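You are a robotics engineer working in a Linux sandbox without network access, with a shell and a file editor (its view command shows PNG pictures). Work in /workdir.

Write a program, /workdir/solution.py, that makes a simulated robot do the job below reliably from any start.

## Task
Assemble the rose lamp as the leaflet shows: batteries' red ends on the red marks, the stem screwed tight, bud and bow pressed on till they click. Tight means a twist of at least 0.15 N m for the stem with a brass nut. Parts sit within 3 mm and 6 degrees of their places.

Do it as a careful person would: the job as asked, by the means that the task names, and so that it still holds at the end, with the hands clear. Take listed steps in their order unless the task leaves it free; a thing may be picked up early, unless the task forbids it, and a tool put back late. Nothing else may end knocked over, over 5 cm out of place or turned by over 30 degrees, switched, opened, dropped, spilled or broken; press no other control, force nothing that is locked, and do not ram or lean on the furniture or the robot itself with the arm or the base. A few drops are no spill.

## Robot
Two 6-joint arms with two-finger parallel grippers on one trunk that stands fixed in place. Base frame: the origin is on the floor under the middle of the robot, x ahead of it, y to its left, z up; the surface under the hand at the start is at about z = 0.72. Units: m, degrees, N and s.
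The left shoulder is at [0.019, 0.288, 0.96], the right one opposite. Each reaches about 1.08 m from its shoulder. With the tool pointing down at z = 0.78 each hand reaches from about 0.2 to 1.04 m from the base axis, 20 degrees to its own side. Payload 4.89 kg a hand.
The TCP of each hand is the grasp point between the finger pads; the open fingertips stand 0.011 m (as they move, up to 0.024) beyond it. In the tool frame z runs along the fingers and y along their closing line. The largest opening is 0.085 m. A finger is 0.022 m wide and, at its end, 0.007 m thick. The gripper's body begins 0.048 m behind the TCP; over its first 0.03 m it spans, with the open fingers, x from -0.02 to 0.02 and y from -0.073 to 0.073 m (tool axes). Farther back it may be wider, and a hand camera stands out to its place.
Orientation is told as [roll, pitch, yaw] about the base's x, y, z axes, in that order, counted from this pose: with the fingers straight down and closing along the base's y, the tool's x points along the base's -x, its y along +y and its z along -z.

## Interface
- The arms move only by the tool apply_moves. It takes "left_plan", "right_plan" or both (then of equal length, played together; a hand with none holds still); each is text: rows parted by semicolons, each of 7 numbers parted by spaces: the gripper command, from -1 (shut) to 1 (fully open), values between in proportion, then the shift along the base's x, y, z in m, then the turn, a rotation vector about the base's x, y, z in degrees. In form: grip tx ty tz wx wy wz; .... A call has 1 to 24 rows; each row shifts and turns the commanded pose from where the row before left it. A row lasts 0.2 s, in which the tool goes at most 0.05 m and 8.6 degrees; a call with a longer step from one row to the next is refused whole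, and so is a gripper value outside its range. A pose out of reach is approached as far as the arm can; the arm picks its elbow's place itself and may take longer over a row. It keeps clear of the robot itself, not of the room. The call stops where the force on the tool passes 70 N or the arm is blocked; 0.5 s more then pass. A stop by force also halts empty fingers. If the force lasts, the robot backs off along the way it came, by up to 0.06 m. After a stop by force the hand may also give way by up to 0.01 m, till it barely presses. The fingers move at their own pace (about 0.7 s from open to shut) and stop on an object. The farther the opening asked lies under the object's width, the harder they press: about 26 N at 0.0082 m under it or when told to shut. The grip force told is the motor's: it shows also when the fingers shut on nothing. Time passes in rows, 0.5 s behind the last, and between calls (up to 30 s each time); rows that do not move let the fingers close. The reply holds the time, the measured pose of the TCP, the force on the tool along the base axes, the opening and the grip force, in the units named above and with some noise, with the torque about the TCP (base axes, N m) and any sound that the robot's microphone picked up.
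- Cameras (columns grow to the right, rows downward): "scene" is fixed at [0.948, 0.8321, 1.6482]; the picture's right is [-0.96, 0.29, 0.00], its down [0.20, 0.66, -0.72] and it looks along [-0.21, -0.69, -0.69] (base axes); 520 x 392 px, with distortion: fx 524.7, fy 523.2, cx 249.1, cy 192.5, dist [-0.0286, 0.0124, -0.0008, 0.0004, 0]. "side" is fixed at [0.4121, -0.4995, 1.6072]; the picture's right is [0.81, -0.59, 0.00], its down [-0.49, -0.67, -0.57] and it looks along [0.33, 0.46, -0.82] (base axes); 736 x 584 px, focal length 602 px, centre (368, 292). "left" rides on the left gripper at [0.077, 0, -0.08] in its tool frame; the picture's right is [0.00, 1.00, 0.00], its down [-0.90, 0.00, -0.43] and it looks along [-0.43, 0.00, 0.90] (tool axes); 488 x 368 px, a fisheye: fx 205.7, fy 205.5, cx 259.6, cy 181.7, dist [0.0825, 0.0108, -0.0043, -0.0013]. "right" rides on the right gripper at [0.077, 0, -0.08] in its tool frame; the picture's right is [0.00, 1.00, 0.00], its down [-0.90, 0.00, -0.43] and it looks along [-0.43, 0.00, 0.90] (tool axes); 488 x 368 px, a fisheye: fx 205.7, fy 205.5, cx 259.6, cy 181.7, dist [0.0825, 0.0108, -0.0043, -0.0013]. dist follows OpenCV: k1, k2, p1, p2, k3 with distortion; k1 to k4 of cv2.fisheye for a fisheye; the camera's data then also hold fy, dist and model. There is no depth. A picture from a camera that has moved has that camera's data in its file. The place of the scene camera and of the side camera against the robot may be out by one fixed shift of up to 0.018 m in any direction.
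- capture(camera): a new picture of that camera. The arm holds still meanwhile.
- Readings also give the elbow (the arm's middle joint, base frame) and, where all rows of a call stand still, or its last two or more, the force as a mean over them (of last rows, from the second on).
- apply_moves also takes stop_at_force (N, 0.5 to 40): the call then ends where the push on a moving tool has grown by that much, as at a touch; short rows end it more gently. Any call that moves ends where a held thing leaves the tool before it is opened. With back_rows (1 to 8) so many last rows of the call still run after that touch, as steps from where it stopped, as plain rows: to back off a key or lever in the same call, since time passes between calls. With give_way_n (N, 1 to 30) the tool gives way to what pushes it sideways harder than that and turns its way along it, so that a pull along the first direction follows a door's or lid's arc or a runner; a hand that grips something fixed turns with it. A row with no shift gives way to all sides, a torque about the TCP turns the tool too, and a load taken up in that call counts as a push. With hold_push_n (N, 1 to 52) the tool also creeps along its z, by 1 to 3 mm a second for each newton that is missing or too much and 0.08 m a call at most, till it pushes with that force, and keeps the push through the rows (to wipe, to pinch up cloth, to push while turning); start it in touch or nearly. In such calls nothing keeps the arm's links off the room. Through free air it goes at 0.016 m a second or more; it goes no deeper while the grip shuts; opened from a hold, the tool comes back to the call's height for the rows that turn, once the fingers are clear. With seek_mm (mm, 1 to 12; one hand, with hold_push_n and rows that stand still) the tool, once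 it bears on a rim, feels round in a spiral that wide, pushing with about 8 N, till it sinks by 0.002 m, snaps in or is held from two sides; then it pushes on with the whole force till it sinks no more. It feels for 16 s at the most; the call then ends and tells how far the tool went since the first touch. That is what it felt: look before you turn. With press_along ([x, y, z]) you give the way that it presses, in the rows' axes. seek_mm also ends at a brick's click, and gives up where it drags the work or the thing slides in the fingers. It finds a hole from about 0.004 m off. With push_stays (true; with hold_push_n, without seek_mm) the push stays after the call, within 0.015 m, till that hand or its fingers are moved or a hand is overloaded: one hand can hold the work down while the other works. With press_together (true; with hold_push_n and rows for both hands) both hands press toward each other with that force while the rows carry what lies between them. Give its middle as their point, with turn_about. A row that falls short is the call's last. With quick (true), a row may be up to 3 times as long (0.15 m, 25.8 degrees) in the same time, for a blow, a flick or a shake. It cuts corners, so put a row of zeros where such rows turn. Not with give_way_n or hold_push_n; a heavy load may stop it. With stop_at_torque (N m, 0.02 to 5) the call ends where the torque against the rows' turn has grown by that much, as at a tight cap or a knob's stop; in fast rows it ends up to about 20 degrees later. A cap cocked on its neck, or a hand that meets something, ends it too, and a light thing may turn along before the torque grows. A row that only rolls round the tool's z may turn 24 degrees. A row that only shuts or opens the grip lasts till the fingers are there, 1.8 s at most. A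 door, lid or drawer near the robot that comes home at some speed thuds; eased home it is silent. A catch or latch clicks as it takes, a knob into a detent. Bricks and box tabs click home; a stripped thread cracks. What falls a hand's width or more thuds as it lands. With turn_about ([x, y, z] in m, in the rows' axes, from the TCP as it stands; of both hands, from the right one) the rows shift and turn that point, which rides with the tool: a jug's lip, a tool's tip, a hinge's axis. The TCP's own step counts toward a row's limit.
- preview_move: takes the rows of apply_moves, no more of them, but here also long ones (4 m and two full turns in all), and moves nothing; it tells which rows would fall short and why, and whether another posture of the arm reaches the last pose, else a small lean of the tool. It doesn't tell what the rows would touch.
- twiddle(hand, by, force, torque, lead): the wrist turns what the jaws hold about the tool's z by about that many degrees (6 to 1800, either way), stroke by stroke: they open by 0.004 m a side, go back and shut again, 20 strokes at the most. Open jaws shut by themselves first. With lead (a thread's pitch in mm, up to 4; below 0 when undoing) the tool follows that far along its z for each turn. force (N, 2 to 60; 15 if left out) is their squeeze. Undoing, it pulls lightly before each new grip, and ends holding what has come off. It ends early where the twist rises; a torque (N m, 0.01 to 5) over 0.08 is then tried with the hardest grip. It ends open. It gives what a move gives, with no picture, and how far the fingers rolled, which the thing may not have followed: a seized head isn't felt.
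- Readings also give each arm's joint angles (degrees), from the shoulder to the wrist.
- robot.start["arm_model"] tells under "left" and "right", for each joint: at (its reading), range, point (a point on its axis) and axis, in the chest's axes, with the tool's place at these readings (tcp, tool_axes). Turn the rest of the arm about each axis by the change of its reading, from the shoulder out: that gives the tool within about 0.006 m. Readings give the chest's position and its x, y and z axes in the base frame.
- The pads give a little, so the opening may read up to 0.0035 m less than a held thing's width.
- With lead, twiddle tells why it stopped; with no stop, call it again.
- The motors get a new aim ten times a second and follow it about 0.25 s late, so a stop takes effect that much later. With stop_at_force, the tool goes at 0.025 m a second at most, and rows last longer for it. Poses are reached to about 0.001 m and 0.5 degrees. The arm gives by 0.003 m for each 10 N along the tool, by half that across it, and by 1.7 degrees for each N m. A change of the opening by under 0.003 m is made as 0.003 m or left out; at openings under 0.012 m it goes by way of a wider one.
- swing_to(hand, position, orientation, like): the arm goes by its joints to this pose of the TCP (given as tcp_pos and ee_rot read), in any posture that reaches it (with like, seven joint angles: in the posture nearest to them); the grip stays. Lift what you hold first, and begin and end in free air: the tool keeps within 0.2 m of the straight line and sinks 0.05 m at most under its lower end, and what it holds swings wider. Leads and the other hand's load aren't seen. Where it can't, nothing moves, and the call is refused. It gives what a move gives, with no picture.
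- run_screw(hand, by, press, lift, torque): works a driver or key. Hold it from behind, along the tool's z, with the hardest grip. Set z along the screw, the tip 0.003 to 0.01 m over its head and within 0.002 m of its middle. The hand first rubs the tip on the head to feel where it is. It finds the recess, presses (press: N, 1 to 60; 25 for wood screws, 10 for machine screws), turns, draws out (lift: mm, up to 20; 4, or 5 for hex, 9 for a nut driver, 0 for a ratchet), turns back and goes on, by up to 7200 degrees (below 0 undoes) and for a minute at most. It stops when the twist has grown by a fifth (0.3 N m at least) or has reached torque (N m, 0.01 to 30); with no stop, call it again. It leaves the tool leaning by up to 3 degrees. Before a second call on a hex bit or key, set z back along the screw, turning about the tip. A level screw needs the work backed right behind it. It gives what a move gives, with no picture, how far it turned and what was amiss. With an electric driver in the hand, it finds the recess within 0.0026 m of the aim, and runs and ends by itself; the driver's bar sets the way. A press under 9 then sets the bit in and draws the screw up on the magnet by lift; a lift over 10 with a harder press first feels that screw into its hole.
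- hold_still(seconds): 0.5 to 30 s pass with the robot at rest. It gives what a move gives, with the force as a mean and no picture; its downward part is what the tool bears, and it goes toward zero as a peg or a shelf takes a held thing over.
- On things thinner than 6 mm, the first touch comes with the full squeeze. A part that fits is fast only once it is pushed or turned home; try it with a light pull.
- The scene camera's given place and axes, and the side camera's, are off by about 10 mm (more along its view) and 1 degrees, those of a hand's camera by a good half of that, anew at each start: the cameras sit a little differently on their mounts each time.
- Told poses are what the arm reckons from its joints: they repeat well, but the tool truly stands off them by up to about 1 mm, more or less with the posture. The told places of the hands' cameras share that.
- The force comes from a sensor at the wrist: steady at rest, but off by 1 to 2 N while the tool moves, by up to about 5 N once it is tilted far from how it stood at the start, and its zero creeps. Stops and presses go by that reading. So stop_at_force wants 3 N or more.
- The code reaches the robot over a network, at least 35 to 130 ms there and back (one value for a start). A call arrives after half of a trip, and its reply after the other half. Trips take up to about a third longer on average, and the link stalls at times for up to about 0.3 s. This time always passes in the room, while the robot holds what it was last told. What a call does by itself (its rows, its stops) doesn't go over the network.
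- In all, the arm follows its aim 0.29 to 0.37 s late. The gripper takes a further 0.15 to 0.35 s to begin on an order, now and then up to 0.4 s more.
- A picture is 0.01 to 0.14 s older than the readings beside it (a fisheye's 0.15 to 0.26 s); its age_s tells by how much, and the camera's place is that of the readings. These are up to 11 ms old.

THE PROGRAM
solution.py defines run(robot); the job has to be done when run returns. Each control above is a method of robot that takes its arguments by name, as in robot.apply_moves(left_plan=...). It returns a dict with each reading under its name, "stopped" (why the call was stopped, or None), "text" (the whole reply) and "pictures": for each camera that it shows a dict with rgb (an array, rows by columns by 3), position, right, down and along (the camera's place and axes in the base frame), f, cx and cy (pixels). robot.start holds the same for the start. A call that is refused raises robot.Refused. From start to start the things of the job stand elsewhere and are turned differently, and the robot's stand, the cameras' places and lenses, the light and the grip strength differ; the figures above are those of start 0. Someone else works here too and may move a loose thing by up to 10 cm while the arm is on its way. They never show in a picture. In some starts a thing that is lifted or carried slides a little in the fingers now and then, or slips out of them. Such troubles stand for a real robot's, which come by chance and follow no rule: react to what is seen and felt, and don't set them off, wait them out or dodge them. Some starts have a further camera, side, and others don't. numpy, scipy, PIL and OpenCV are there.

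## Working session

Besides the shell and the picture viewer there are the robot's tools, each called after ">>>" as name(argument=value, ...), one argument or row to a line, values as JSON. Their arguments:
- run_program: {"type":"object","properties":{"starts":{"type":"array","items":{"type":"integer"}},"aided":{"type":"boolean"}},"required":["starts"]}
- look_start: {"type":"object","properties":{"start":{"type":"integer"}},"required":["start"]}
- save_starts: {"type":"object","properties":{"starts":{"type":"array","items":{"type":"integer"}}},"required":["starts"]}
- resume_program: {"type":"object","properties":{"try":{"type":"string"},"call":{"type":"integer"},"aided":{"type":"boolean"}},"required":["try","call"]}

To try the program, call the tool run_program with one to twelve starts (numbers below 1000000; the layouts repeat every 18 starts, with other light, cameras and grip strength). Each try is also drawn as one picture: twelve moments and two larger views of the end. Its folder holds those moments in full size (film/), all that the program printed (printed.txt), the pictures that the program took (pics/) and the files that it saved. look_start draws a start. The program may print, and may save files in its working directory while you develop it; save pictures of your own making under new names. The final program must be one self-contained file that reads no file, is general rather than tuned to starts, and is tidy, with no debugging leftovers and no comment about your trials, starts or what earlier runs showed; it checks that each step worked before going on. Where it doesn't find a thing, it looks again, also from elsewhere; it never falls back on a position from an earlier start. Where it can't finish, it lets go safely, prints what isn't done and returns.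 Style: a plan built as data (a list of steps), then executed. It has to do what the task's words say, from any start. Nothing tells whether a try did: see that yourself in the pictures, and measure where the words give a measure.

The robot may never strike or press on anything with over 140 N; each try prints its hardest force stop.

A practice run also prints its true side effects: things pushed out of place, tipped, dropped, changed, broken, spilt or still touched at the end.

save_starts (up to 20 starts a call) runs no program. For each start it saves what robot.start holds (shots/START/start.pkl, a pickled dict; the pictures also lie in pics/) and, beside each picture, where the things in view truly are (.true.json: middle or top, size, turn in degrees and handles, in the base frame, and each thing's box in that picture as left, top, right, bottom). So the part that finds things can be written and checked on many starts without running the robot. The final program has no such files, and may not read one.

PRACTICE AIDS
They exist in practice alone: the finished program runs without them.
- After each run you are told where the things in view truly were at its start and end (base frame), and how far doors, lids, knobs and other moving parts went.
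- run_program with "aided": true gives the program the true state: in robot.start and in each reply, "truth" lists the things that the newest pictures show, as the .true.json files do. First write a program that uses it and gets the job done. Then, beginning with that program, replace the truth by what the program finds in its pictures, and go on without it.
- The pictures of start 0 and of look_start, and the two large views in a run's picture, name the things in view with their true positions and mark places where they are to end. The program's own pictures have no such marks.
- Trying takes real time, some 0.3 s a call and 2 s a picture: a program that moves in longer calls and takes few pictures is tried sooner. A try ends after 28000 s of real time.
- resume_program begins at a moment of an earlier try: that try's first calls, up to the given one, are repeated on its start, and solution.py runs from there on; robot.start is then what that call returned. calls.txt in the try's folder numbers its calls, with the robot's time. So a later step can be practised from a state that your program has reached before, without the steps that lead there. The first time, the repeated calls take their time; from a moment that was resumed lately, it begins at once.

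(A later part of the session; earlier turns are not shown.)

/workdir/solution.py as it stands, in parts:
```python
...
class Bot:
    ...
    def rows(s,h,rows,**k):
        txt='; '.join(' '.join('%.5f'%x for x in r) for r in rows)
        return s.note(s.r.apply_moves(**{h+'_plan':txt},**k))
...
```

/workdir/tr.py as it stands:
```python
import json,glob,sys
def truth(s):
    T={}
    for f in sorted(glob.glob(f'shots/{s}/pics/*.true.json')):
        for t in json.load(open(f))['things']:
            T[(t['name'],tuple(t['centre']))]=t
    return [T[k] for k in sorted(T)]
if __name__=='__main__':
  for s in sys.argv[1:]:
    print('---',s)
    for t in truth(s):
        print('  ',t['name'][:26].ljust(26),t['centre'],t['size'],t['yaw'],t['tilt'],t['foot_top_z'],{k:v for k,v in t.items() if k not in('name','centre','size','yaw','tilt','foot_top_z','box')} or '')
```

View /workdir/runs/028_start2/film.png

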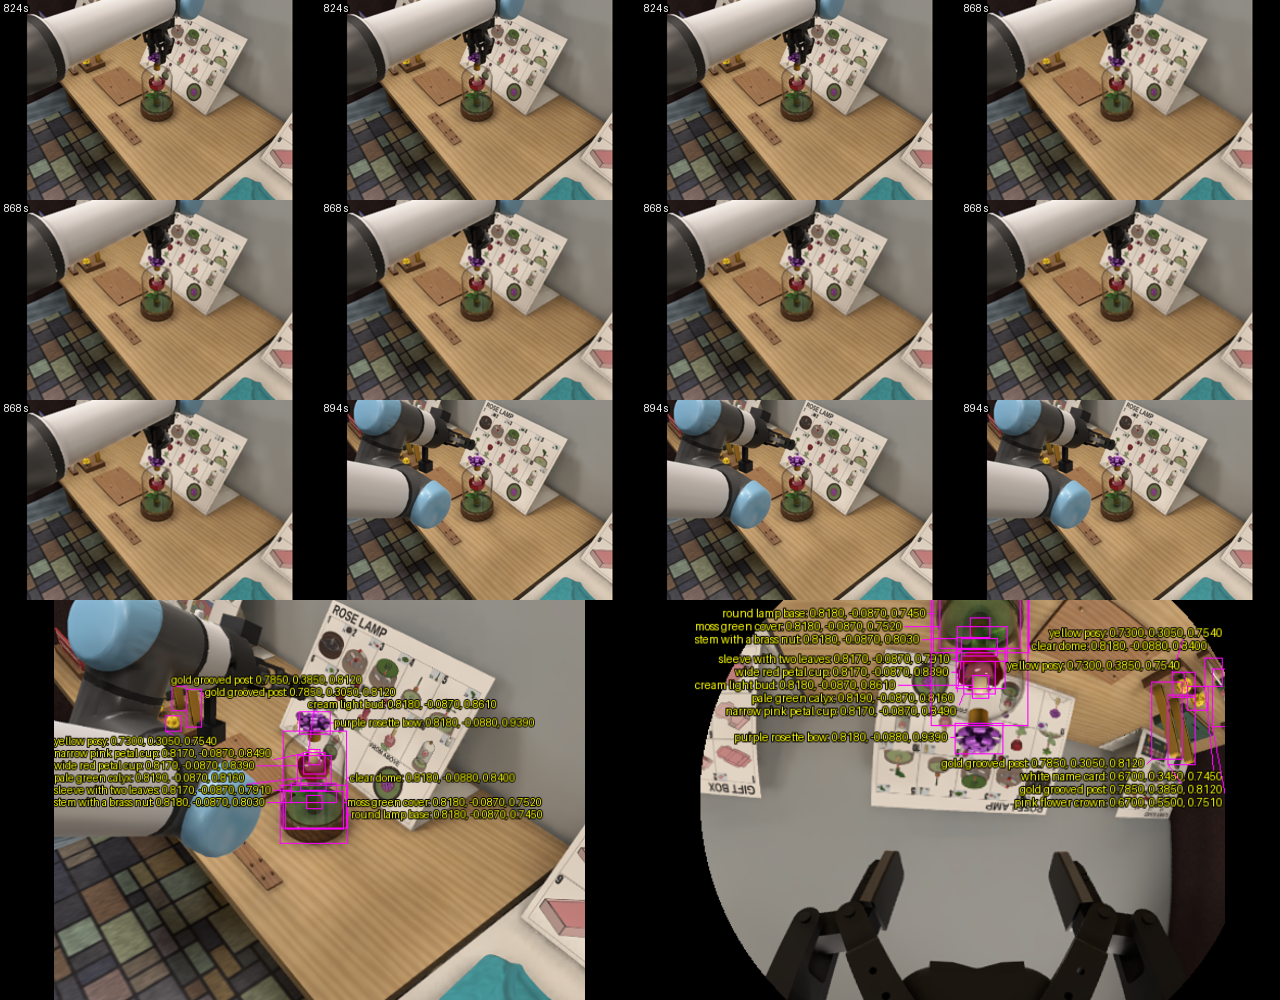

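```bash
cd /workdir && cat > /tmp/a.py <<'EOF'
import sys; sys.path[:0]=['dev','.']
from tr import truth; import numpy as np, pickle
for s in range(18):
    T=truth(s); g=lambda k:[t['centre'] for t in T if k in t['name']]
    st=pickle.load(open(f'shots/{s}/start.pkl','rb'))
    b=g('lamp base'); d=g('dome')
    print(s,'leaflet',g('rose lamp leaf'),'post',g('post')[:1],'base',b[0][:2] if b else None,'dome',d[0][:2] if d else None,round(np.hypot(*(np.array(b[0])-d[0])[:2]),3) if b and d else None,st['left_tcp_pos'],st['right_tcp_pos'],st['left_ee_rot'],st['right_ee_rot'])
print([t for t in truth(2) if 'leaflet' in t['name']],[t for t in truth(13) if 'leaflet' in t['name']])
print(st['pictures']['right'].keys())
EOF
python3 /tmp/a.py
```

```text
0 leaflet [] post [[0.735, 0.255, 0.812]] base [0.739, -0.134] dome [0.664, -0.4] 0.276 [0.5457, 0.1276, 1.062] [0.5352, -0.2564, 0.9658] [0.0, 0.0, 0.0] [0.0, 0.0, 0.0]
1 leaflet [] post [[0.785, 0.355, 0.812]] base [0.78, -0.03] dome [0.714, -0.289] 0.267 [0.5802, 0.2508, 0.9883] [0.5185, -0.2135, 1.0085] [0.0, 0.0, 0.0] [-0.1, 0.0, 0.1]
2 leaflet [] post [[0.785, 0.305, 0.812]] base [0.818, -0.086] dome [0.709, -0.353] 0.288 [0.6255, 0.2312, 1.0049] [0.5777, -0.2163, 1.0499] [0.0, 0.0, 0.0] [0.0, 0.0, 0.0]
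3 leaflet [] post [[0.785, 0.355, 0.812]] base [0.82, -0.01] dome [0.729, -0.273] 0.278 [0.699, 0.2862, 1.0348] [0.6379, -0.2255, 0.9893] [0.0, 0.0, 0.1] [0.0, -0.1, 0.0]
4 leaflet [] post [[0.835, 0.305, 0.812]] base [0.83, -0.083] dome [0.744, -0.305] 0.238 [0.6536, 0.3074, 1.0326] [0.5919, -0.334, 1.0083] [0.0, 0.0, 0.0] [0.0, 0.0, 0.0]
5 leaflet [] post [[0.735, 0.355, 0.812]] base [0.764, -0.031] dome [0.61, -0.29] 0.301 [0.6042, 0.2592, 1.0647] [0.6888, -0.2431, 1.0204] [-0.1, 0.1, 0.1] [0.0, 0.1, 0.1]
6 leaflet [] post [[0.735, 0.355, 0.812]] base [0.751, -0.001] dome [0.653, -0.293] 0.308 [0.5857, 0.2725, 0.9768] [0.6039, -0.24, 0.982] [0.0, 0.0, 0.0] [0.0, 0.0, 0.0]
7 leaflet [] post [[0.785, 0.255, 0.812]] base [0.841, -0.133] dome [0.699, -0.357] 0.265 [0.6033, 0.1818, 1.0555] [0.5556, -0.2297, 1.0485] [0.0, 0.1, 0.0] [0.0, 0.0, 0.1]
8 leaflet [] post [[0.785, 0.355, 0.812]] base [0.77, -0.049] dome [0.73, -0.285] 0.239 [0.5967, 0.302, 0.9722] [0.6712, -0.3198, 1.0125] [0.0, 0.0, 0.1] [0.0, 0.0, 0.0]
9 leaflet [] post [[0.735, 0.205, 0.812]] base [0.765, -0.211] dome [0.623, -0.445] 0.274 [0.6399, 0.0927, 0.9654] [0.6101, -0.4106, 1.0489] [0.0, 0.0, 0.0] [0.0, 0.0, 0.0]
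10 leaflet [] post [[0.785, 0.255, 0.812]] base [0.837, -0.147] dome [0.684, -0.381] 0.28 [0.5316, 0.1764, 1.0625] [0.6515, -0.286, 1.0171] [0.0, 0.0, -0.1] [0.0, 0.0, 0.0]
11 leaflet [] post [[0.835, 0.305, 0.812]] base [0.881, -0.101] dome [0.756, -0.317] 0.25 [0.6947, 0.3256, 1.0398] [0.5725, -0.2137, 1.036] [-0.1, 0.0, 0.0] [0.0, 0.0, -0.1]
12 leaflet [] post [[0.785, 0.205, 0.812]] base [0.8, -0.19] dome [0.774, -0.466] 0.277 [0.5407, 0.1484, 1.0546] [0.6587, -0.4161, 1.0157] [0.0, 0.0, 0.0] [0.0, 0.0, 0.0]
13 leaflet [] post [[0.785, 0.305, 0.812]] base [0.786, -0.118] dome [0.699, -0.328] 0.227 [0.5701, 0.1685, 1.0499] [0.6795, -0.3678, 1.0601] [0.0, 0.0, 0.0] [-0.1, -0.1, 0.0]
14 leaflet [] post [[0.785, 0.305, 0.812]] base [0.766, -0.088] dome [0.698, -0.367] 0.287 [0.5225, 0.2021, 1.0603] [0.6753, -0.2737, 1.0008] [0.0, 0.1, 0.0] [0.0, 0.0, 0.0]
15 leaflet [] post [[0.735, 0.255, 0.812]] base [0.745, -0.16] dome [0.652, -0.397] 0.255 [0.6968, 0.2878, 1.0073] [0.5785, -0.3445, 0.9746] [0.0, 0.0, 0.0] [0.0, 0.1, 0.0]
16 leaflet [] post [[0.735, 0.455, 0.812]] base [0.753, 0.07] dome [0.676, -0.204] 0.285 [0.5119, 0.2286, 1.0281] [0.5399, -0.1513, 1.0363] [-0.1, 0.0, 0.0] [0.0, 0.0, 0.0]
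17 leaflet [] post [[0.735, 0.255, 0.812]] base [0.759, -0.156] dome [0.671, -0.352] 0.215 [0.5945, 0.1582, 1.0019] [0.533, -0.3327, 0.9875] [0.0, 0.0, 0.0] [0.0, 0.0, 0.0]
[] []
dict_keys(['position', 'right', 'down', 'along', 'f', 'cx', 'cy', 'fy', 'dist', 'model', 'age_s', 'rgb'])
```

```bash
mkdir -p /workdir/src && cd /workdir && cat > src/10_geometry.py <<'EOF'
"""Assembles the rose lamp.

Both hand cameras survey the table. Every part is then found by fitting its shape to the
pictures, stood up within reach of the right hand if need be, set on the lamp, pressed
home and gauged by touch. The order of work is the list PLAN at the end of this file.

Lengths are in metres (millimetres where a name or a comment says so), angles in degrees.
A pose is a 4 x 4 matrix; a part's own frame lies in the middle of its foot, z up.
"""
import itertools
from dataclasses import dataclass
from functools import cached_property

import cv2
import numpy as np
from scipy.optimize import least_squares
from scipy.spatial.transform import Rotation

MM = 0.001
TABLE = 0.72
UP = np.array([0.0, 0.0, 1.0])
DOWN = np.diag([-1.0, 1.0, -1.0])
FULL_OPENING = 0.085


class Setback(Exception):
    """An attempt failed and may be made again."""


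# ---------------------------------------------------------------- geometry

def unit(vectors):
    return vectors / (np.linalg.norm(vectors, axis=-1, keepdims=True) + 1e-12)


def turn(vector):
    return Rotation.from_rotvec(np.array(vector, float), degrees=True).as_matrix()


def turn_between(first, second):
    return Rotation.from_matrix(second[:3, :3] @ first[:3, :3].T).as_rotvec(degrees=True)


def frame(place=(0, 0, 0), axes=np.eye(3)):
    pose = np.eye(4)
    pose[:3, :3], pose[:3, 3] = axes, place
    return pose


def spun(angle):
    return frame(axes=turn(UP * angle))


def shifted(pose, shift):
    return frame(shift) @ pose


def moved(poses, points):
    """The points, carried along by one pose or by each of many."""
    return points @ np.swapaxes(poses[..., :3, :3], -1, -2) + poses[..., None, :3, 3]


def tilt(pose):
    return np.degrees(np.arccos(np.clip(pose[..., 2, 2], -1, 1)))


def levelled(pose):
    """The pose turned upright by the shortest way."""
    axis = unit(np.cross(pose[:3, 2], UP))
    return frame(pose[:3, 3], turn(axis * tilt(pose)) @ pose[:3, :3])


def gap(first, second):
    return np.linalg.norm(first[:3, 3] - second[:3, 3])


def ring(radius, count):
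    angles = np.linspace(0, 2 * np.pi, count, endpoint=False)
    return radius * np.c_[np.cos(angles), np.sin(angles), np.zeros(count)]


def lattice(xs, ys, zs):
    return np.stack(np.meshgrid(xs, ys, zs, indexing="ij"), -1).reshape(-1, 3).astype(float)


# ---------------------------------------------------------------- the robot's build

SHOULDER = np.array([0.06, -0.42, 0.96])
MIRROR = {"right": np.array([1.0, 1.0, 1.0]), "left": np.array([1.0, -1.0, 1.0])}
LONGEST_SPAN = 0.806


def tip_reach(opening):
    """How far the fingertips stand beyond the TCP."""
    return np.sqrt(0.0575 ** 2 - (opening / 2 - 0.0055) ** 2) - 0.033


class Posture:
    """Where an arm's wrist joints and forearm are, for many tool poses at once."""

    def __init__(self, side, poses):
        mirror = MIRROR[side]
        x, z, tcp = (poses[..., :3, i] * mirror for i in (0, 2, 3))
        wrist = tcp - 0.242 * z
        dx, dy = np.moveaxis(wrist - SHOULDER, -1, 0)[:2]
        pan = np.arctan2(dy, dx) - np.arcsin(0.134 / np.maximum(np.hypot(dx, dy), 0.135))
        across = np.stack([-np.sin(pan), np.cos(pan), 0 * pan], -1)
        back = unit(np.cross(across, z))
        bend = wrist + 0.1 * back
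        forearm = bend - 0.134 * across
        self.span = np.linalg.norm(forearm - SHOULDER, axis=-1)
        self.inward = unit((SHOULDER - forearm) * [1, 1, 0]) * mirror
        roll = np.arctan2((np.cross(back, x) * z).sum(-1), (back * x).sum(-1))
        self.roll = np.degrees(roll) * mirror[1]
        self.reachable = ((self.span > 0.25) & (self.span < LONGEST_SPAN + 0.004)
                          & (abs(self.roll) < 166) & (abs((z * across).sum(-1)) < 0.9))
        joints = [wrist, bend, (bend + forearm) / 2, forearm - 0.02 * across]
        joints += [forearm + share * (SHOULDER - forearm) for share in (0.1, 0.2, 0.3, 0.4)]
        self.joints = np.stack(joints, -2) * mirror


def within_reach(side, pose):
    """The pose, drawn toward the shoulder as far as it must be."""
    for _ in range(3):
        posture = Posture(side, pose)
        pose = shifted(pose, posture.inward * max(posture.span - LONGEST_SPAN, 0))
    return pose


def sweep(side, start, goal):
    """Poses from start to goal that keep the wrist's last joint inside its range."""
    first, last = Posture(side, np.array([start, goal])).roll
    lean = np.cross(start[:3, 2], goal[:3, 2])
    lean = unit(lean) * np.degrees(np.arctan2(np.linalg.norm(lean), start[:3, 2] @ goal[:3, 2]))
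    count = int(max(gap(start, goal) / 0.03, (abs(last - first) + np.linalg.norm(lean)) / 7)) + 1
    poses = []
    for share in np.arange(1, count) / count:
        place = start[:3, 3] + share * (goal[:3, 3] - start[:3, 3])
        pose = within_reach(side, frame(place, turn(lean * share) @ start[:3, :3]))
        poses.append(pose @ spun(first + share * (last - first) - Posture(side, pose).roll))
    return poses + [goal]


EOF
cat > dev/rec.py <<'EOF'
import pickle as _pickle, time as _time, traceback as _tb, sys as _sys
class _Recorder:
    def __init__(s, robot):
        s._r = robot; s.start = robot.start; s.Refused = robot.Refused
        s.f = open('log.pkl', 'wb'); s.n = 0; s.truth = {}; s.tag = ''
        s._log('start', {}, robot.start)
    def _log(s, name, k, r):
        r = dict(r)
        if name == 'start': r['pictures'] = {}
        _pickle.dump((name, k, r, s.tag), s.f); s.f.flush()
        tt = r.get('truth') or []
        tt = tt['things'] if isinstance(tt, dict) else tt
        new = {}
        for t in tt: new.setdefault(t['name'], []).append(t)
        if name in ('start', 'capture'): s.truth.update(new)
        extra = [x[:170] for x in r['text'].split('\n') if not x.startswith(('left_', 'right_', 'chest', 'time', 'taken')) and 'joints allow' not in x and 'changed by as much' not in x and 'stops so far' not in x]
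        if extra and name != 'start': print('  >>', s.n, r.get('time'), extra)
    def __getattr__(s, name):
        def call(**k):
            r = getattr(s._r, name)(**k); s.n += 1; s._log(name, k, r); return r
        return call
EOF
cat > dev/collect.py <<'EOF'
def run(robot):
    robot=_Recorder(robot); last=dict(robot.start); g={'left':1,'right':1}
    def pose(h): return frame(last[h+'_tcp_pos'],Rotation.from_euler('xyz',last[h+'_ee_rot'],degrees=True).as_matrix()@DOWN)
    def go(h,*goals):
        a=pose(h); rows=[]
        for goal in goals:
            for b in sweep(h,a,within_reach(h,goal)):
                d=b[:3,3]-a[:3,3]; w=turn_between(a,b); n=int(max(np.linalg.norm(d)/0.049,np.linalg.norm(w)/8.5))+1
                rows+=[[g[h],*(d/n),*(w/n)]]*n; a=b
        rows+=[[g[h],0,0,0,0,0,0]]*3
        for i in range(0,len(rows),24):
            last.update(robot.apply_moves(**{h+'_plan':';'.join(' '.join('%.5f'%x for x in r) for r in rows[i:i+24])}))
    def P(h,x,y,z,spin=0,pitch=0):
        m=MIRROR[h][1]; return frame((x,y*m,z),turn(UP*spin*m)@turn([0,pitch,0])@DOWN)
    def park(h): go(h,shifted(pose(h),UP*(1.0-pose(h)[2,3])),P(h,0.42,-0.5,1.0))
    def cap(h,tag): robot.tag=tag; robot.capture(camera=h); robot.tag=''
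    park('right'); park('left'); done=[]
    for h in ('right','left'):
        for (x,y,spin,pitch,w) in ((0.62,-0.42,0,10,0.085),(0.88,-0.38,-30,15,0.085),(0.76,-0.22,60,10,0.06),(0.82,-0.06,10,5,0.03),(0.66,-0.1,-30,0,0.06),(0.62,0.14,20,0,0.085)):
            g[h]=w/0.0425-1; go(h,P(h,x,y,0.96,spin,pitch)); cap(h,'survey')
        tall=[t['centre'] for n in robot.truth for t in robot.truth[n] if 'post' in n]
        for n in list(robot.truth):
            if not any(k in n for k in ('battery','cover','brass','sleeve','calyx','petal','bud','bow','dome','lamp base')): continue
            for t in list(robot.truth[n]):
                c=np.array(t['centre']); z=0.83 if 'dome' not in n else 0.96
                if any(np.linalg.norm(c-d)<0.005 for d in done): continue
                obst=np.array(tall+([robot.truth['clear dome'][0]['centre']] if 'dome' not in n else []))
                for spin in (0,45,-45,90,-90,135):
                    T=P(h,0,0,0,spin+20); T[:3,3]=[*c[:2],z]
                    Ts=[T@frame((dx,dy,0)) for dx,dy in ((0,0),(-0.075,0.055),(-0.075,-0.055))]
                    Tr=[within_reach(h,x) for x in Ts]
                    if gap(Ts[0],Tr[0])>(0.0 if h=='right' else 0.05): break
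                    pts=moved(np.array(Tr),np.array([[0,0,0],[0.05,0,0],[0,0.03,0],[0,-0.03,0.]])).reshape(-1,3)
                    if np.linalg.norm(pts[:,None,:2]-obst[None,:,:2],axis=-1).min()<0.115 or pts[:,0].max()>tall[0][0]+0.175: continue
                    go(h,shifted(pose(h),UP*(0.96-pose(h)[2,3])),shifted(Tr[0],UP*(0.96-z)),Tr[0]); cap(h,n)
                    for x in Tr[1:]: go(h,x); cap(h,n)
                    done.append(c); break
        park(h)
EOF
cat src/10_geometry.py dev/rec.py dev/collect.py > solution.py
```

```text
(no output)
```

>>> run_program(
  starts=[18,19,21,27],
  aided=true,
)

```text
start 18: the program ran to its end; ended at 137 s after 80 calls; force stops 0; side effects: none; picture: runs/029_start18/film.png
truly, at the start (base frame, m): round lamp base middle [0.739, -0.134, 0.745], turned -94.0 degrees; white battery with a red end middle [0.591, -0.124, 0.731], turned 165.0 degrees; white battery with a red end middle [0.592, -0.008, 0.727], turned -127.0 degrees; moss green cover middle [0.79, -0.287, 0.729], turned -92.0 degrees; sleeve with two leaves middle [0.69, 0.044, 0.747], turned -87.0 degrees; pale green calyx middle [0.661, -0.297, 0.728], turned -4.0 degrees; wide red petal cup middle [0.897, 0.222, 0.737], turned 121.0 degrees; narrow pink petal cup middle [0.765, 0.06, 0.749], turned -144.0 degrees; clear dome middle [0.664, -0.4, 0.813], turned -89.0 degrees; stem with a brass nut middle [0.847, -0.149, 0.728], turned -46.0 degrees; cream light bud middle [0.631, -0.274, 0.729], turned 118.0 degrees; purple rosette bow middle [0.78, -0.391, 0.732], turned -119.0 degrees; gold grooved post middle [0.735, 0.255, 0.812], turned -180.0 degrees; yellow posy middle [0.68, 0.255, 0.754], turned -90.0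 degrees; gold grooved post middle [0.735, 0.335, 0.812], turned -180.0 degrees; white name card middle [0.62, 0.295, 0.745], turned -90.0 degrees
truly, at the end (base frame, m): round lamp base middle [0.739, -0.134, 0.745], turned -94.0 degrees; white battery with a red end middle [0.591, -0.124, 0.731], turned 165.0 degrees; white battery with a red end middle [0.592, -0.008, 0.727], turned -127.0 degrees; moss green cover middle [0.79, -0.287, 0.729], turned -92.0 degrees; sleeve with two leaves middle [0.733, 0.058, 0.747], turned -91.0 degrees; pale green calyx middle [0.661, -0.297, 0.728], turned -4.0 degrees; wide red petal cup middle [0.897, 0.222, 0.737], turned 121.0 degrees; narrow pink petal cup middle [0.765, 0.06, 0.749], turned -144.0 degrees; clear dome middle [0.664, -0.4, 0.813], turned -89.0 degrees; stem with a brass nut middle [0.847, -0.149, 0.728], turned -46.0 degrees; cream light bud middle [0.631, -0.274, 0.729], turned 118.0 degrees; purple rosette bow middle [0.78, -0.391, 0.732], turned -119.0 degrees; pink flower crown middle [0.62, 0.5, 0.751], turned -90.0 degrees; white name card middle [0.62, 0.295, 0.745], turned -90.0 degrees; yellow posy middle [0.68, 0.335, 0.754], turned -90.0 degrees; folded teal t-shirt middle [0.7, -0.622, 0.751], turned -89.0 degrees

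start 19: the program ran to its end; ended at 151 s after 86 calls; force stops 0; side effects: none; picture: runs/029_start19/film.png
truly, at the start (base frame, m): round lamp base middle [0.78, -0.03, 0.745], turned -87.0 degrees; white battery with a red end middle [0.893, -0.006, 0.727], turned 34.0 degrees; white battery with a red end middle [0.667, -0.176, 0.727], turned -86.0 degrees; moss green cover middle [0.848, -0.21, 0.729], turned -92.0 degrees; sleeve with two leaves middle [0.66, 0.089, 0.737], turned -160.0 degrees; pale green calyx middle [0.825, 0.113, 0.738], turned 31.0 degrees; wide red petal cup middle [1.005, 0.325, 0.737], turned -145.0 degrees; narrow pink petal cup middle [0.792, 0.223, 0.749], turned -5.0 degrees; clear dome middle [0.714, -0.289, 0.813], turned -94.0 degrees; stem with a brass nut middle [0.657, 0.26, 0.729], turned 177.0 degrees; cream light bud middle [0.731, 0.172, 0.739], turned -94.0 degrees; purple rosette bow middle [0.747, -0.149, 0.732], turned -65.0 degrees; gold grooved post middle [0.785, 0.355, 0.812], turned -180.0 degrees; gold grooved post middle [0.785, 0.435, 0.812], turned -180.0 degrees; yellow posy middle [0.73, 0.355, 0.754], turned -90.0 degrees; yellow posy middle [0.73, 0.435, 0.754], turned -90.0 degrees
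truly, at the end (base frame, m): round lamp base middle [0.78, -0.03, 0.745], turned -87.0 degrees; white battery with a red end middle [0.893, -0.006, 0.727], turned 34.0 degrees; white battery with a red end middle [0.667, -0.176, 0.727], turned -86.0 degrees; moss green cover middle [0.848, -0.21, 0.729], turned -92.0 degrees; sleeve with two leaves middle [0.66, 0.089, 0.737], turned -160.0 degrees; pale green calyx middle [0.825, 0.113, 0.738], turned 31.0 degrees; wide red petal cup middle [1.005, 0.325, 0.737], turned -145.0 degrees; narrow pink petal cup middle [0.792, 0.223, 0.749], turned -5.0 degrees; clear dome middle [0.714, -0.289, 0.813], turned -94.0 degrees; stem with a brass nut middle [0.657, 0.26, 0.729], turned 177.0 degrees; cream light bud middle [0.731, 0.172, 0.739], turned -94.0 degrees; purple rosette bow middle [0.747, -0.149, 0.732], turned -65.0 degrees; pink flower crown middle [0.67, 0.6, 0.751], turned -90.0 degrees; white name card middle [0.67, 0.395, 0.745], turned -90.0 degrees; yellow posy middle [0.73, 0.435, 0.754], turned -90.0 degrees; folded teal t-shirt middle [0.75, -0.522, 0.751], turned -89.0 degrees

start 21: the program ran to its end; ended at 128 s after 72 calls; force stops 0; side effects: none; picture: runs/029_start21/film.png
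truly, at the start (base frame, m): round lamp base middle [0.82, -0.01, 0.745], turned -109.0 degrees; white battery with a red end middle [0.711, -0.162, 0.727], turned 75.0 degrees; white battery with a red end middle [0.779, -0.146, 0.727], turned -129.0 degrees; moss green cover middle [0.944, -0.27, 0.729], turned -9.0 degrees; sleeve with two leaves middle [0.647, 0.045, 0.737], turned -81.0 degrees; pale green calyx middle [0.664, 0.162, 0.728], turned -175.0 degrees; wide red petal cup middle [0.774, 0.164, 0.747], turned 100.0 degrees; narrow pink petal cup middle [0.879, 0.178, 0.739], turned -43.0 degrees; clear dome middle [0.729, -0.273, 0.813], turned -87.0 degrees; stem with a brass nut middle [0.664, 0.285, 0.728], turned 156.0 degrees; cream light bud middle [0.868, 0.35, 0.729], turned 166.0 degrees; purple rosette bow middle [0.631, -0.144, 0.732], turned 159.0 degrees; gold grooved post middle [0.785, 0.355, 0.812], turned -180.0 degrees; gold grooved post middle [0.785, 0.435, 0.812], turned -180.0 degrees; yellow posy middle [0.73, 0.355, 0.754], turned -90.0 degrees; yellow posy middle [0.73, 0.435, 0.754], turned -90.0 degrees
truly, at the end (base frame, m): round lamp base middle [0.82, -0.01, 0.745], turned -109.0 degrees; white battery with a red end middle [0.711, -0.162, 0.727], turned 75.0 degrees; white battery with a red end middle [0.779, -0.146, 0.727], turned -129.0 degrees; moss green cover middle [0.944, -0.27, 0.729], turned -9.0 degrees; sleeve with two leaves middle [0.647, 0.045, 0.737], turned -81.0 degrees; pale green calyx middle [0.664, 0.162, 0.728], turned -175.0 degrees; wide red petal cup middle [0.774, 0.164, 0.747], turned 100.0 degrees; narrow pink petal cup middle [0.879, 0.178, 0.739], turned -43.0 degrees; clear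 dome middle [0.729, -0.273, 0.813], turned -87.0 degrees; stem with a brass nut middle [0.664, 0.285, 0.728], turned 156.0 degrees; cream light bud middle [0.868, 0.35, 0.729], turned 166.0 degrees; purple rosette bow middle [0.631, -0.144, 0.732], turned 159.0 degrees; pink flower crown middle [0.67, 0.6, 0.751], turned -90.0 degrees; white name card middle [0.67, 0.395, 0.745], turned -90.0 degrees; yellow posy middle [0.73, 0.435, 0.754], turned -90.0 degrees; folded teal t-shirt middle [0.75, -0.522, 0.751], turned -89.0 degrees

start 27: the program ran to its end; ended at 151 s after 86 calls; force stops 0; side effects: none; picture: runs/029_start27/film.png
truly, at the start (base frame, m): round lamp base middle [0.765, -0.211, 0.745], turned -88.0 degrees; white battery with a red end middle [0.597, -0.019, 0.727], turned 45.0 degrees; white battery with a red end middle [0.854, -0.172, 0.727], turned 88.0 degrees; moss green cover middle [0.764, -0.351, 0.729], turned -83.0 degrees; sleeve with two leaves middle [0.631, -0.147, 0.743], turned 173.0 degrees; pale green calyx middle [0.644, -0.341, 0.728], turned 36.0 degrees; wide red petal cup middle [0.821, 0.06, 0.739], turned 79.0 degrees; narrow pink petal cup middle [0.793, 0.209, 0.739], turned 127.0 degrees; clear dome middle [0.623, -0.445, 0.813], turned 3.0 degrees; stem with a brass nut middle [0.764, -0.067, 0.739], turned -24.0 degrees; cream light bud middle [0.682, -0.276, 0.729], turned 129.0 degrees; purple rosette bow middle [0.815, -0.452, 0.732], turned 98.0 degrees; gold grooved post middle [0.735, 0.205, 0.812], turned -180.0 degrees; yellow posy middle [0.68, 0.205, 0.754], turned -90.0 degrees; white name card middle [0.62, 0.245, 0.745], turned -90.0 degrees; gold grooved post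 middle [0.735, 0.285, 0.812], turned -180.0 degrees
truly, at the end (base frame, m): round lamp base middle [0.765, -0.211, 0.745], turned -88.0 degrees; white battery with a red end middle [0.597, -0.019, 0.727], turned 45.0 degrees; white battery with a red end middle [0.854, -0.172, 0.727], turned 88.0 degrees; moss green cover middle [0.764, -0.351, 0.729], turned -83.0 degrees; sleeve with two leaves middle [0.631, -0.147, 0.743], turned 173.0 degrees; pale green calyx middle [0.644, -0.341, 0.728], turned 36.0 degrees; wide red petal cup middle [0.821, 0.06, 0.739], turned 79.0 degrees; narrow pink petal cup middle [0.793, 0.209, 0.739], turned 127.0 degrees; clear dome middle [0.623, -0.445, 0.813], turned 3.0 degrees; stem with a brass nut middle [0.764, -0.067, 0.739], turned -24.0 degrees; cream light bud middle [0.682, -0.276, 0.729], turned 129.0 degrees; purple rosette bow middle [0.815, -0.452, 0.732], turned 98.0 degrees; pink flower crown middle [0.62, 0.45, 0.751], turned -90.0 degrees; folded teal t-shirt middle [0.7, -0.672, 0.751], turned -89.0 degrees; yellow posy middle [0.68, 0.285, 0.754], turned -90.0 degrees; white name card middle [0.62, 0.245, 0.745], turned -90.0 degrees
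```

```bash
cd /workdir; ls runs; du -sh runs/03*; df -h . | tail -1
```

```text
002_start13
003_start2
004_start2
005_start2
006_start2
007_start2
008_start2
009_start2
010_start2
011_start2
012_start2
013_start2
014_start2
015_start2
016_start2
017_start2
018_start2
019_start2
020_start2
021_start2
022_start2
023_start2
024_start2
025_start2
026_start2
027_start2
028_start2
029_start18
029_start19
029_start21
029_start27
/dev/vda        252G  2.0G   80G   3% /du: cannot access 'runs/03*': No such file or directory
```

>>> run_program(
  starts=[20,22,23,24,25,26,30,34],
  aided=true,
)

```text
start 20: the program ran to its end; ended at 161 s after 92 calls; force stops 0; side effects: none; picture: runs/030_start20/film.png
truly, at the start (base frame, m): round lamp base middle [0.818, -0.086, 0.745], turned -92.0 degrees; white battery with a red end middle [0.751, -0.229, 0.727], turned 37.0 degrees; white battery with a red end middle [0.628, 0.011, 0.727], turned -11.0 degrees; moss green cover middle [0.861, -0.225, 0.729], turned 90.0 degrees; sleeve with two leaves middle [0.797, 0.04, 0.747], turned 160.0 degrees; pale green calyx middle [0.628, -0.048, 0.728], turned 7.0 degrees; wide red petal cup middle [0.739, 0.145, 0.747], turned -42.0 degrees; narrow pink petal cup middle [0.896, 0.141, 0.739], turned -63.0 degrees; clear dome middle [0.709, -0.353, 0.813], turned 159.0 degrees; stem with a brass nut middle [0.84, 0.244, 0.729], turned -100.0 degrees; cream light bud middle [0.669, 0.09, 0.729], turned -161.0 degrees; purple rosette bow middle [0.902, -0.354, 0.732], turned -80.0 degrees; yellow posy middle [0.73, 0.305, 0.754], turned -90.0 degrees; gold grooved post middle [0.785, 0.305, 0.812], turned -180.0 degrees; white name card middle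 [0.67, 0.345, 0.745], turned -90.0 degrees; yellow posy middle [0.73, 0.385, 0.754], turned -90.0 degrees
truly, at the end (base frame, m): round lamp base middle [0.818, -0.086, 0.745], turned -92.0 degrees; white battery with a red end middle [0.751, -0.229, 0.727], turned 37.0 degrees; white battery with a red end middle [0.628, 0.011, 0.727], turned -11.0 degrees; moss green cover middle [0.861, -0.225, 0.729], turned 90.0 degrees; sleeve with two leaves middle [0.797, 0.04, 0.747], turned 160.0 degrees; pale green calyx middle [0.628, -0.048, 0.728], turned 7.0 degrees; wide red petal cup middle [0.739, 0.145, 0.747], turned -42.0 degrees; narrow pink petal cup middle [0.896, 0.141, 0.739], turned -63.0 degrees; clear dome middle [0.669, -0.295, 0.813], turned 159.0 degrees; stem with a brass nut middle [0.84, 0.244, 0.729], turned -100.0 degrees; cream light bud middle [0.669, 0.09, 0.729], turned -161.0 degrees; purple rosette bow middle [0.902, -0.354, 0.732], turned -80.0 degrees; pink flower crown middle [0.67, 0.55, 0.751], turned -90.0 degrees; white name card middle [0.67, 0.345, 0.745], turned -90.0 degrees; yellow posy middle [0.73, 0.385, 0.754], turned -90.0 degrees; folded teal t-shirt middle [0.75, -0.572, 0.751], turned -89.0 degrees

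start 22: the program ran to its end; ended at 158 s after 91 calls; force stops 0; side effects: none; picture: runs/030_start22/film.png
truly, at the start (base frame, m): round lamp base middle [0.83, -0.083, 0.745], turned 73.0 degrees; white battery with a red end middle [0.681, -0.109, 0.727], turned -100.0 degrees; white battery with a red end middle [0.948, -0.086, 0.727], turned -44.0 degrees; moss green cover middle [0.91, -0.347, 0.729], turned -9.0 degrees; sleeve with two leaves middle [0.84, 0.103, 0.747], turned -151.0 degrees; pale green calyx middle [0.705, 0.191, 0.728], turned -138.0 degrees; wide red petal cup middle [0.931, 0.245, 0.737], turned 5.0 degrees; narrow pink petal cup middle [0.678, 0.016, 0.739], turned -4.0 degrees; clear dome middle [0.744, -0.305, 0.813], turned 99.0 degrees; stem with a brass nut middle [0.745, 0.088, 0.733], turned 131.0 degrees; cream light bud middle [0.914, -0.225, 0.729], turned -39.0 degrees; purple rosette bow middle [0.664, -0.188, 0.732], turned -100.0 degrees; gold grooved post middle [0.835, 0.305, 0.812], turned -180.0 degrees; gold grooved post middle [0.835, 0.385, 0.812], turned -180.0 degrees; yellow posy middle [0.78, 0.305, 0.754], turned -90.0 degrees; yellow posy middle [0.78, 0.385, 0.754], turned -90.0 degrees
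truly, at the end (base frame, m): round lamp base middle [0.83, -0.083, 0.745], turned 73.0 degrees; white battery with a red end middle [0.681, -0.109, 0.727], turned -100.0 degrees; white battery with a red end middle [0.948, -0.086, 0.727], turned -44.0 degrees; moss green cover middle [0.91, -0.347, 0.729], turned -9.0 degrees; sleeve with two leaves middle [0.84, 0.103, 0.747], turned -151.0 degrees; pale green calyx middle [0.705, 0.191, 0.728], turned -138.0 degrees; wide red petal cup middle [0.931, 0.245, 0.737], turned 5.0 degrees; narrow pink petal cup middle [0.678, 0.016, 0.739], turned -4.0 degrees; clear dome middle [0.744, -0.305, 0.813], turned 99.0 degrees; stem with a brass nut middle [0.745, 0.088, 0.733], turned 131.0 degrees; cream light bud middle [0.914, -0.225, 0.729], turned -39.0 degrees; purple rosette bow middle [0.664, -0.188, 0.732], turned -100.0 degrees; pink flower crown middle [0.72, 0.55, 0.751], turned -90.0 degrees; white name card middle [0.72, 0.345, 0.745], turned -90.0 degrees; yellow posy middle [0.78, 0.385, 0.754], turned -90.0 degrees

start 23: the program ran to its end; ended at 159 s after 93 calls; force stops 0; side effects: none; picture: runs/030_start23/film.png
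truly, at the start (base frame, m): round lamp base middle [0.764, -0.031, 0.745], turned -85.0 degrees; white battery with a red end middle [0.689, -0.047, 0.727], turned -105.0 degrees; white battery with a red end middle [0.843, 0.084, 0.727], turned 85.0 degrees; moss green cover middle [0.754, -0.284, 0.729], turned -20.0 degrees; sleeve with two leaves middle [0.593, 0.077, 0.737], turned -109.0 degrees; pale green calyx middle [0.65, 0.077, 0.729], turned 101.0 degrees; wide red petal cup middle [0.936, 0.322, 0.737], turned 166.0 degrees; narrow pink petal cup middle [0.606, 0.274, 0.739], turned -9.0 degrees; clear dome middle [0.61, -0.29, 0.813], turned -93.0 degrees; stem with a brass nut middle [0.755, 0.12, 0.738], turned 177.0 degrees; cream light bud middle [0.832, 0.211, 0.729], turned -29.0 degrees; purple rosette bow middle [0.632, -0.182, 0.732], turned -20.0 degrees; folded teal t-shirt middle [0.7, -0.522, 0.751], turned -89.0 degrees; folded teal t-shirt middle [0.704, -0.529, 0.73], turned -91.0 degrees; gold grooved post middle [0.735, 0.355, 0.812], turned -180.0 degrees; yellow posy middle [0.68, 0.355, 0.754], turned -90.0 degrees
truly, at the end (base frame, m): round lamp base middle [0.764, -0.031, 0.745], turned -85.0 degrees; white battery with a red end middle [0.689, -0.047, 0.727], turned -105.0 degrees; white battery with a red end middle [0.843, 0.084, 0.727], turned 85.0 degrees; moss green cover middle [0.754, -0.284, 0.729], turned -20.0 degrees; sleeve with two leaves middle [0.593, 0.077, 0.737], turned -109.0 degrees; pale green calyx middle [0.65, 0.077, 0.729], turned 101.0 degrees; wide red petal cup middle [0.936, 0.322, 0.737], turned 166.0 degrees; narrow pink petal cup middle [0.606, 0.274, 0.739], turned -9.0 degrees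; clear dome middle [0.61, -0.29, 0.813], turned -93.0 degrees; stem with a brass nut middle [0.755, 0.12, 0.738], turned 177.0 degrees; cream light bud middle [0.832, 0.211, 0.729], turned -29.0 degrees; purple rosette bow middle [0.632, -0.182, 0.732], turned -20.0 degrees; pink flower crown middle [0.62, 0.6, 0.751], turned -90.0 degrees; white name card middle [0.62, 0.395, 0.745], turned -90.0 degrees; yellow posy middle [0.68, 0.435, 0.754], turned -90.0 degrees; folded teal t-shirt middle [0.7, -0.522, 0.751], turned -89.0 degrees

start 24: the program ran to its end; ended at 158 s after 94 calls; force stops 0; side effects: none; picture: runs/030_start24/film.png
truly, at the start (base frame, m): round lamp base middle [0.751, -0.001, 0.745], turned -69.0 degrees; white battery with a red end middle [0.69, -0.046, 0.727], turned 99.0 degrees; white battery with a red end middle [0.62, 0.168, 0.727], turned 151.0 degrees; moss green cover middle [0.799, -0.176, 0.729], turned -89.0 degrees; sleeve with two leaves middle [0.582, 0.043, 0.737], turned -93.0 degrees; pale green calyx middle [0.738, 0.144, 0.738], turned 126.0 degrees; wide red petal cup middle [0.885, 0.312, 0.737], turned 136.0 degrees; narrow pink petal cup middle [0.801, 0.322, 0.739], turned 170.0 degrees; clear dome middle [0.653, -0.293, 0.813], turned 120.0 degrees; stem with a brass nut middle [0.6, 0.213, 0.728], turned 169.0 degrees; cream light bud middle [0.825, 0.118, 0.729], turned 43.0 degrees; purple rosette bow middle [0.689, -0.15, 0.732], turned -63.0 degrees; gold grooved post middle [0.735, 0.355, 0.812], turned -180.0 degrees; gold grooved post middle [0.735, 0.435, 0.812], turned -180.0 degrees; yellow posy middle [0.68, 0.355, 0.754], turned -90.0 degrees; yellow posy middle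 [0.68, 0.435, 0.754], turned -90.0 degrees
truly, at the end (base frame, m): round lamp base middle [0.751, -0.001, 0.745], turned -69.0 degrees; white battery with a red end middle [0.69, -0.046, 0.727], turned 99.0 degrees; white battery with a red end middle [0.62, 0.168, 0.727], turned 151.0 degrees; moss green cover middle [0.799, -0.176, 0.729], turned -89.0 degrees; sleeve with two leaves middle [0.582, 0.043, 0.737], turned -93.0 degrees; pale green calyx middle [0.738, 0.144, 0.738], turned 126.0 degrees; wide red petal cup middle [0.885, 0.312, 0.737], turned 136.0 degrees; narrow pink petal cup middle [0.801, 0.322, 0.739], turned 170.0 degrees; clear dome middle [0.641, -0.238, 0.813], turned 119.0 degrees; stem with a brass nut middle [0.6, 0.213, 0.728], turned 169.0 degrees; cream light bud middle [0.825, 0.118, 0.729], turned 43.0 degrees; purple rosette bow middle [0.689, -0.15, 0.732], turned -63.0 degrees; pink flower crown middle [0.62, 0.6, 0.751], turned -90.0 degrees; white name card middle [0.62, 0.395, 0.745], turned -90.0 degrees; yellow posy middle [0.68, 0.435, 0.754], turned -90.0 degrees; folded teal t-shirt middle [0.7, -0.522, 0.751], turned -89.0 degrees

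start 25: the program ran to its end; ended at 176 s after 101 calls; force stops 0; side effects: none; picture: runs/030_start25/film.png
truly, at the start (base frame, m): round lamp base middle [0.841, -0.133, 0.745], turned -86.0 degrees; white battery with a red end middle [0.723, -0.114, 0.727], turned -90.0 degrees; white battery with a red end middle [0.662, 0.011, 0.727], turned -167.0 degrees; moss green cover middle [0.852, -0.369, 0.729], turned -171.0 degrees; sleeve with two leaves middle [0.647, 0.089, 0.737], turned -28.0 degrees; pale green calyx middle [0.864, 0.063, 0.729], turned 130.0 degrees; wide red petal cup middle [0.676, 0.175, 0.737], turned 63.0 degrees; narrow pink petal cup middle [0.679, -0.077, 0.745], turned -89.0 degrees; clear dome middle [0.699, -0.357, 0.813], turned 30.0 degrees; stem with a brass nut middle [0.769, 0.098, 0.739], turned -47.0 degrees; cream light bud middle [0.701, -0.209, 0.729], turned 174.0 degrees; purple rosette bow middle [0.831, -0.244, 0.732], turned -167.0 degrees; white name card middle [0.67, 0.295, 0.745], turned -90.0 degrees; yellow posy middle [0.73, 0.255, 0.754], turned -90.0 degrees; gold grooved post middle [0.785, 0.255, 0.812], turned -180.0 degrees; yellow posy middle [0.73, 0.335, 0.754], turned -90.0 degrees
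truly, at the end (base frame, m): round lamp base middle [0.841, -0.133, 0.745], turned -86.0 degrees; white battery with a red end middle [0.723, -0.114, 0.727], turned -90.0 degrees; white battery with a red end middle [0.662, 0.011, 0.727], turned -167.0 degrees; moss green cover middle [0.852, -0.369, 0.729], turned -171.0 degrees; sleeve with two leaves middle [0.647, 0.089, 0.737], turned -28.0 degrees; pale green calyx middle [0.864, 0.063, 0.729], turned 130.0 degrees; wide red petal cup middle [0.676, 0.175, 0.737], turned 63.0 degrees; narrow pink petal cup middle [0.679, -0.077, 0.745], turned -89.0 degrees; clear dome middle [0.699, -0.357, 0.813], turned 30.0 degrees; stem with a brass nut middle [0.769, 0.098, 0.739], turned -47.0 degrees; cream light bud middle [0.701, -0.209, 0.729], turned 174.0 degrees; purple rosette bow middle [0.831, -0.244, 0.732], turned -167.0 degrees; pink flower crown middle [0.67, 0.5, 0.751], turned -90.0 degrees; white name card middle [0.67, 0.295, 0.745], turned -90.0 degrees; yellow posy middle [0.73, 0.335, 0.754], turned -90.0 degrees; folded teal t-shirt middle [0.75, -0.622, 0.751], turned -89.0 degrees

start 26: the program ran to its end; ended at 171 s after 99 calls; force stops 0; side effects: none; picture: runs/030_start26/film.png
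truly, at the start (base frame, m): round lamp base middle [0.77, -0.049, 0.745], turned -92.0 degrees; white battery with a red end middle [0.644, -0.169, 0.727], turned -143.0 degrees; white battery with a red end middle [0.701, 0.066, 0.727], turned 87.0 degrees; moss green cover middle [0.845, -0.2, 0.729], turned -90.0 degrees; sleeve with two leaves middle [0.663, 0.151, 0.737], turned 93.0 degrees; pale green calyx middle [0.627, -0.035, 0.728], turned -94.0 degrees; wide red petal cup middle [0.654, 0.24, 0.737], turned -174.0 degrees; narrow pink petal cup middle [0.764, 0.142, 0.749], turned -134.0 degrees; clear dome middle [0.73, -0.285, 0.813], turned -90.0 degrees; stem with a brass nut middle [0.891, -0.022, 0.728], turned 148.0 degrees; cream light bud middle [0.607, 0.132, 0.729], turned 169.0 degrees; purple rosette bow middle [0.633, -0.241, 0.732], turned -80.0 degrees; gold grooved post middle [0.785, 0.355, 0.812], turned -180.0 degrees; yellow posy middle [0.73, 0.355, 0.754], turned -90.0 degrees; gold grooved post middle [0.785, 0.435, 0.812], turned -180.0 degrees; white name card middle [0.67, 0.395, 0.745], turned -90.0 degrees
truly, at the end (base frame, m): round lamp base middle [0.77, -0.049, 0.745], turned -92.0 degrees; white battery with a red end middle [0.644, -0.169, 0.727], turned -143.0 degrees; white battery with a red end middle [0.701, 0.066, 0.727], turned 87.0 degrees; moss green cover middle [0.845, -0.2, 0.729], turned -90.0 degrees; sleeve with two leaves middle [0.663, 0.151, 0.737], turned 93.0 degrees; pale green calyx middle [0.627, -0.035, 0.728], turned -94.0 degrees; wide red petal cup middle [0.654, 0.24, 0.737], turned -174.0 degrees; narrow pink petal cup middle [0.819, 0.116, 0.745], turned -119.0 degrees; clear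 dome middle [0.73, -0.285, 0.813], turned -90.0 degrees; stem with a brass nut middle [0.891, -0.022, 0.728], turned 148.0 degrees; cream light bud middle [0.607, 0.132, 0.729], turned 169.0 degrees; purple rosette bow middle [0.633, -0.241, 0.732], turned -80.0 degrees; pink flower crown middle [0.67, 0.6, 0.751], turned -90.0 degrees; white name card middle [0.67, 0.395, 0.745], turned -90.0 degrees; yellow posy middle [0.73, 0.435, 0.754], turned -90.0 degrees; folded teal t-shirt middle [0.75, -0.522, 0.751], turned -89.0 degrees

start 30: the program ran to its end; ended at 183 s after 102 calls; force stops 0; side effects: none; picture: runs/030_start30/film.png
truly, at the start (base frame, m): round lamp base middle [0.8, -0.19, 0.745], turned -90.0 degrees; white battery with a red end middle [0.644, -0.151, 0.727], turned 98.0 degrees; white battery with a red end middle [0.674, -0.438, 0.727], turned 117.0 degrees; moss green cover middle [0.862, -0.328, 0.729], turned 2.0 degrees; sleeve with two leaves middle [0.925, 0.166, 0.737], turned 62.0 degrees; pale green calyx middle [0.656, 0.121, 0.728], turned -102.0 degrees; wide red petal cup middle [0.756, 0.061, 0.747], turned -91.0 degrees; narrow pink petal cup middle [0.664, -0.003, 0.739], turned -60.0 degrees; clear dome middle [0.774, -0.466, 0.813], turned 169.0 degrees; stem with a brass nut middle [0.737, -0.033, 0.742], turned -76.0 degrees; cream light bud middle [0.867, -0.1, 0.729], turned 72.0 degrees; purple rosette bow middle [0.746, -0.318, 0.732], turned -66.0 degrees; white name card middle [0.67, 0.245, 0.745], turned -90.0 degrees; yellow posy middle [0.73, 0.205, 0.754], turned -90.0 degrees; gold grooved post middle [0.785, 0.205, 0.812], turned -180.0 degrees; yellow posy middle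 [0.73, 0.285, 0.754], turned -90.0 degrees
truly, at the end (base frame, m): round lamp base middle [0.8, -0.19, 0.745], turned -90.0 degrees; white battery with a red end middle [0.644, -0.151, 0.727], turned 98.0 degrees; white battery with a red end middle [0.674, -0.438, 0.727], turned 117.0 degrees; moss green cover middle [0.862, -0.328, 0.729], turned 2.0 degrees; sleeve with two leaves middle [0.925, 0.166, 0.737], turned 62.0 degrees; pale green calyx middle [0.656, 0.121, 0.728], turned -102.0 degrees; wide red petal cup middle [0.756, 0.061, 0.747], turned -91.0 degrees; narrow pink petal cup middle [0.664, -0.003, 0.739], turned -60.0 degrees; clear dome middle [0.774, -0.466, 0.813], turned 169.0 degrees; stem with a brass nut middle [0.737, -0.033, 0.742], turned -76.0 degrees; cream light bud middle [0.867, -0.1, 0.729], turned 72.0 degrees; purple rosette bow middle [0.746, -0.318, 0.732], turned -66.0 degrees; pink flower crown middle [0.67, 0.45, 0.751], turned -90.0 degrees; white name card middle [0.67, 0.245, 0.745], turned -90.0 degrees; folded teal t-shirt middle [0.75, -0.672, 0.751], turned -89.0 degrees; yellow posy middle [0.73, 0.285, 0.754], turned -90.0 degrees

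start 34: the program ran to its end; ended at 133 s after 74 calls; force stops 0; side effects: none; picture: runs/030_start34/film.png
truly, at the start (base frame, m): round lamp base middle [0.753, 0.07, 0.745], turned 179.0 degrees; white battery with a red end middle [0.595, 0.382, 0.727], turned -125.0 degrees; white battery with a red end middle [0.618, 0.196, 0.727], turned 86.0 degrees; moss green cover middle [0.831, -0.18, 0.729], turned 70.0 degrees; sleeve with two leaves middle [0.902, 0.413, 0.737], turned -34.0 degrees; pale green calyx middle [0.777, 0.36, 0.738], turned 98.0 degrees; wide red petal cup middle [0.646, 0.106, 0.74], turned -144.0 degrees; narrow pink petal cup middle [0.697, 0.394, 0.739], turned 101.0 degrees; clear dome middle [0.676, -0.204, 0.813], turned -94.0 degrees; stem with a brass nut middle [0.591, 0.274, 0.728], turned -169.0 degrees; cream light bud middle [0.83, 0.273, 0.729], turned 81.0 degrees; purple rosette bow middle [0.691, -0.101, 0.732], turned 150.0 degrees; gold grooved post middle [0.735, 0.455, 0.812], turned -180.0 degrees; gold grooved post middle [0.735, 0.535, 0.812], turned -180.0 degrees; yellow posy middle [0.68, 0.455, 0.754], turned -90.0 degrees; yellow posy middle [0.68, 0.535, 0.754], turned -90.0 degrees
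truly, at the end (base frame, m): round lamp base middle [0.753, 0.07, 0.745], turned 179.0 degrees; white battery with a red end middle [0.595, 0.382, 0.727], turned -125.0 degrees; white battery with a red end middle [0.618, 0.196, 0.727], turned 86.0 degrees; moss green cover middle [0.831, -0.18, 0.729], turned 70.0 degrees; sleeve with two leaves middle [0.902, 0.413, 0.737], turned -34.0 degrees; pale green calyx middle [0.777, 0.36, 0.738], turned 98.0 degrees; wide red petal cup middle [0.646, 0.106, 0.74], turned -144.0 degrees; narrow pink petal cup middle [0.697, 0.394, 0.739], turned 101.0 degrees; clear dome middle [0.676, -0.204, 0.813], turned -94.0 degrees; stem with a brass nut middle [0.591, 0.274, 0.728], turned -169.0 degrees; cream light bud middle [0.83, 0.273, 0.729], turned 81.0 degrees; purple rosette bow middle [0.691, -0.101, 0.732], turned 150.0 degrees; white name card middle [0.62, 0.495, 0.745], turned -90.0 degrees; yellow posy middle [0.68, 0.535, 0.754], turned -90.0 degrees; yellow posy middle [0.68, 0.455, 0.754], turned -90.0 degrees; gold grooved post middle [0.735, 0.535, 0.812], turned -180.0 degrees
```

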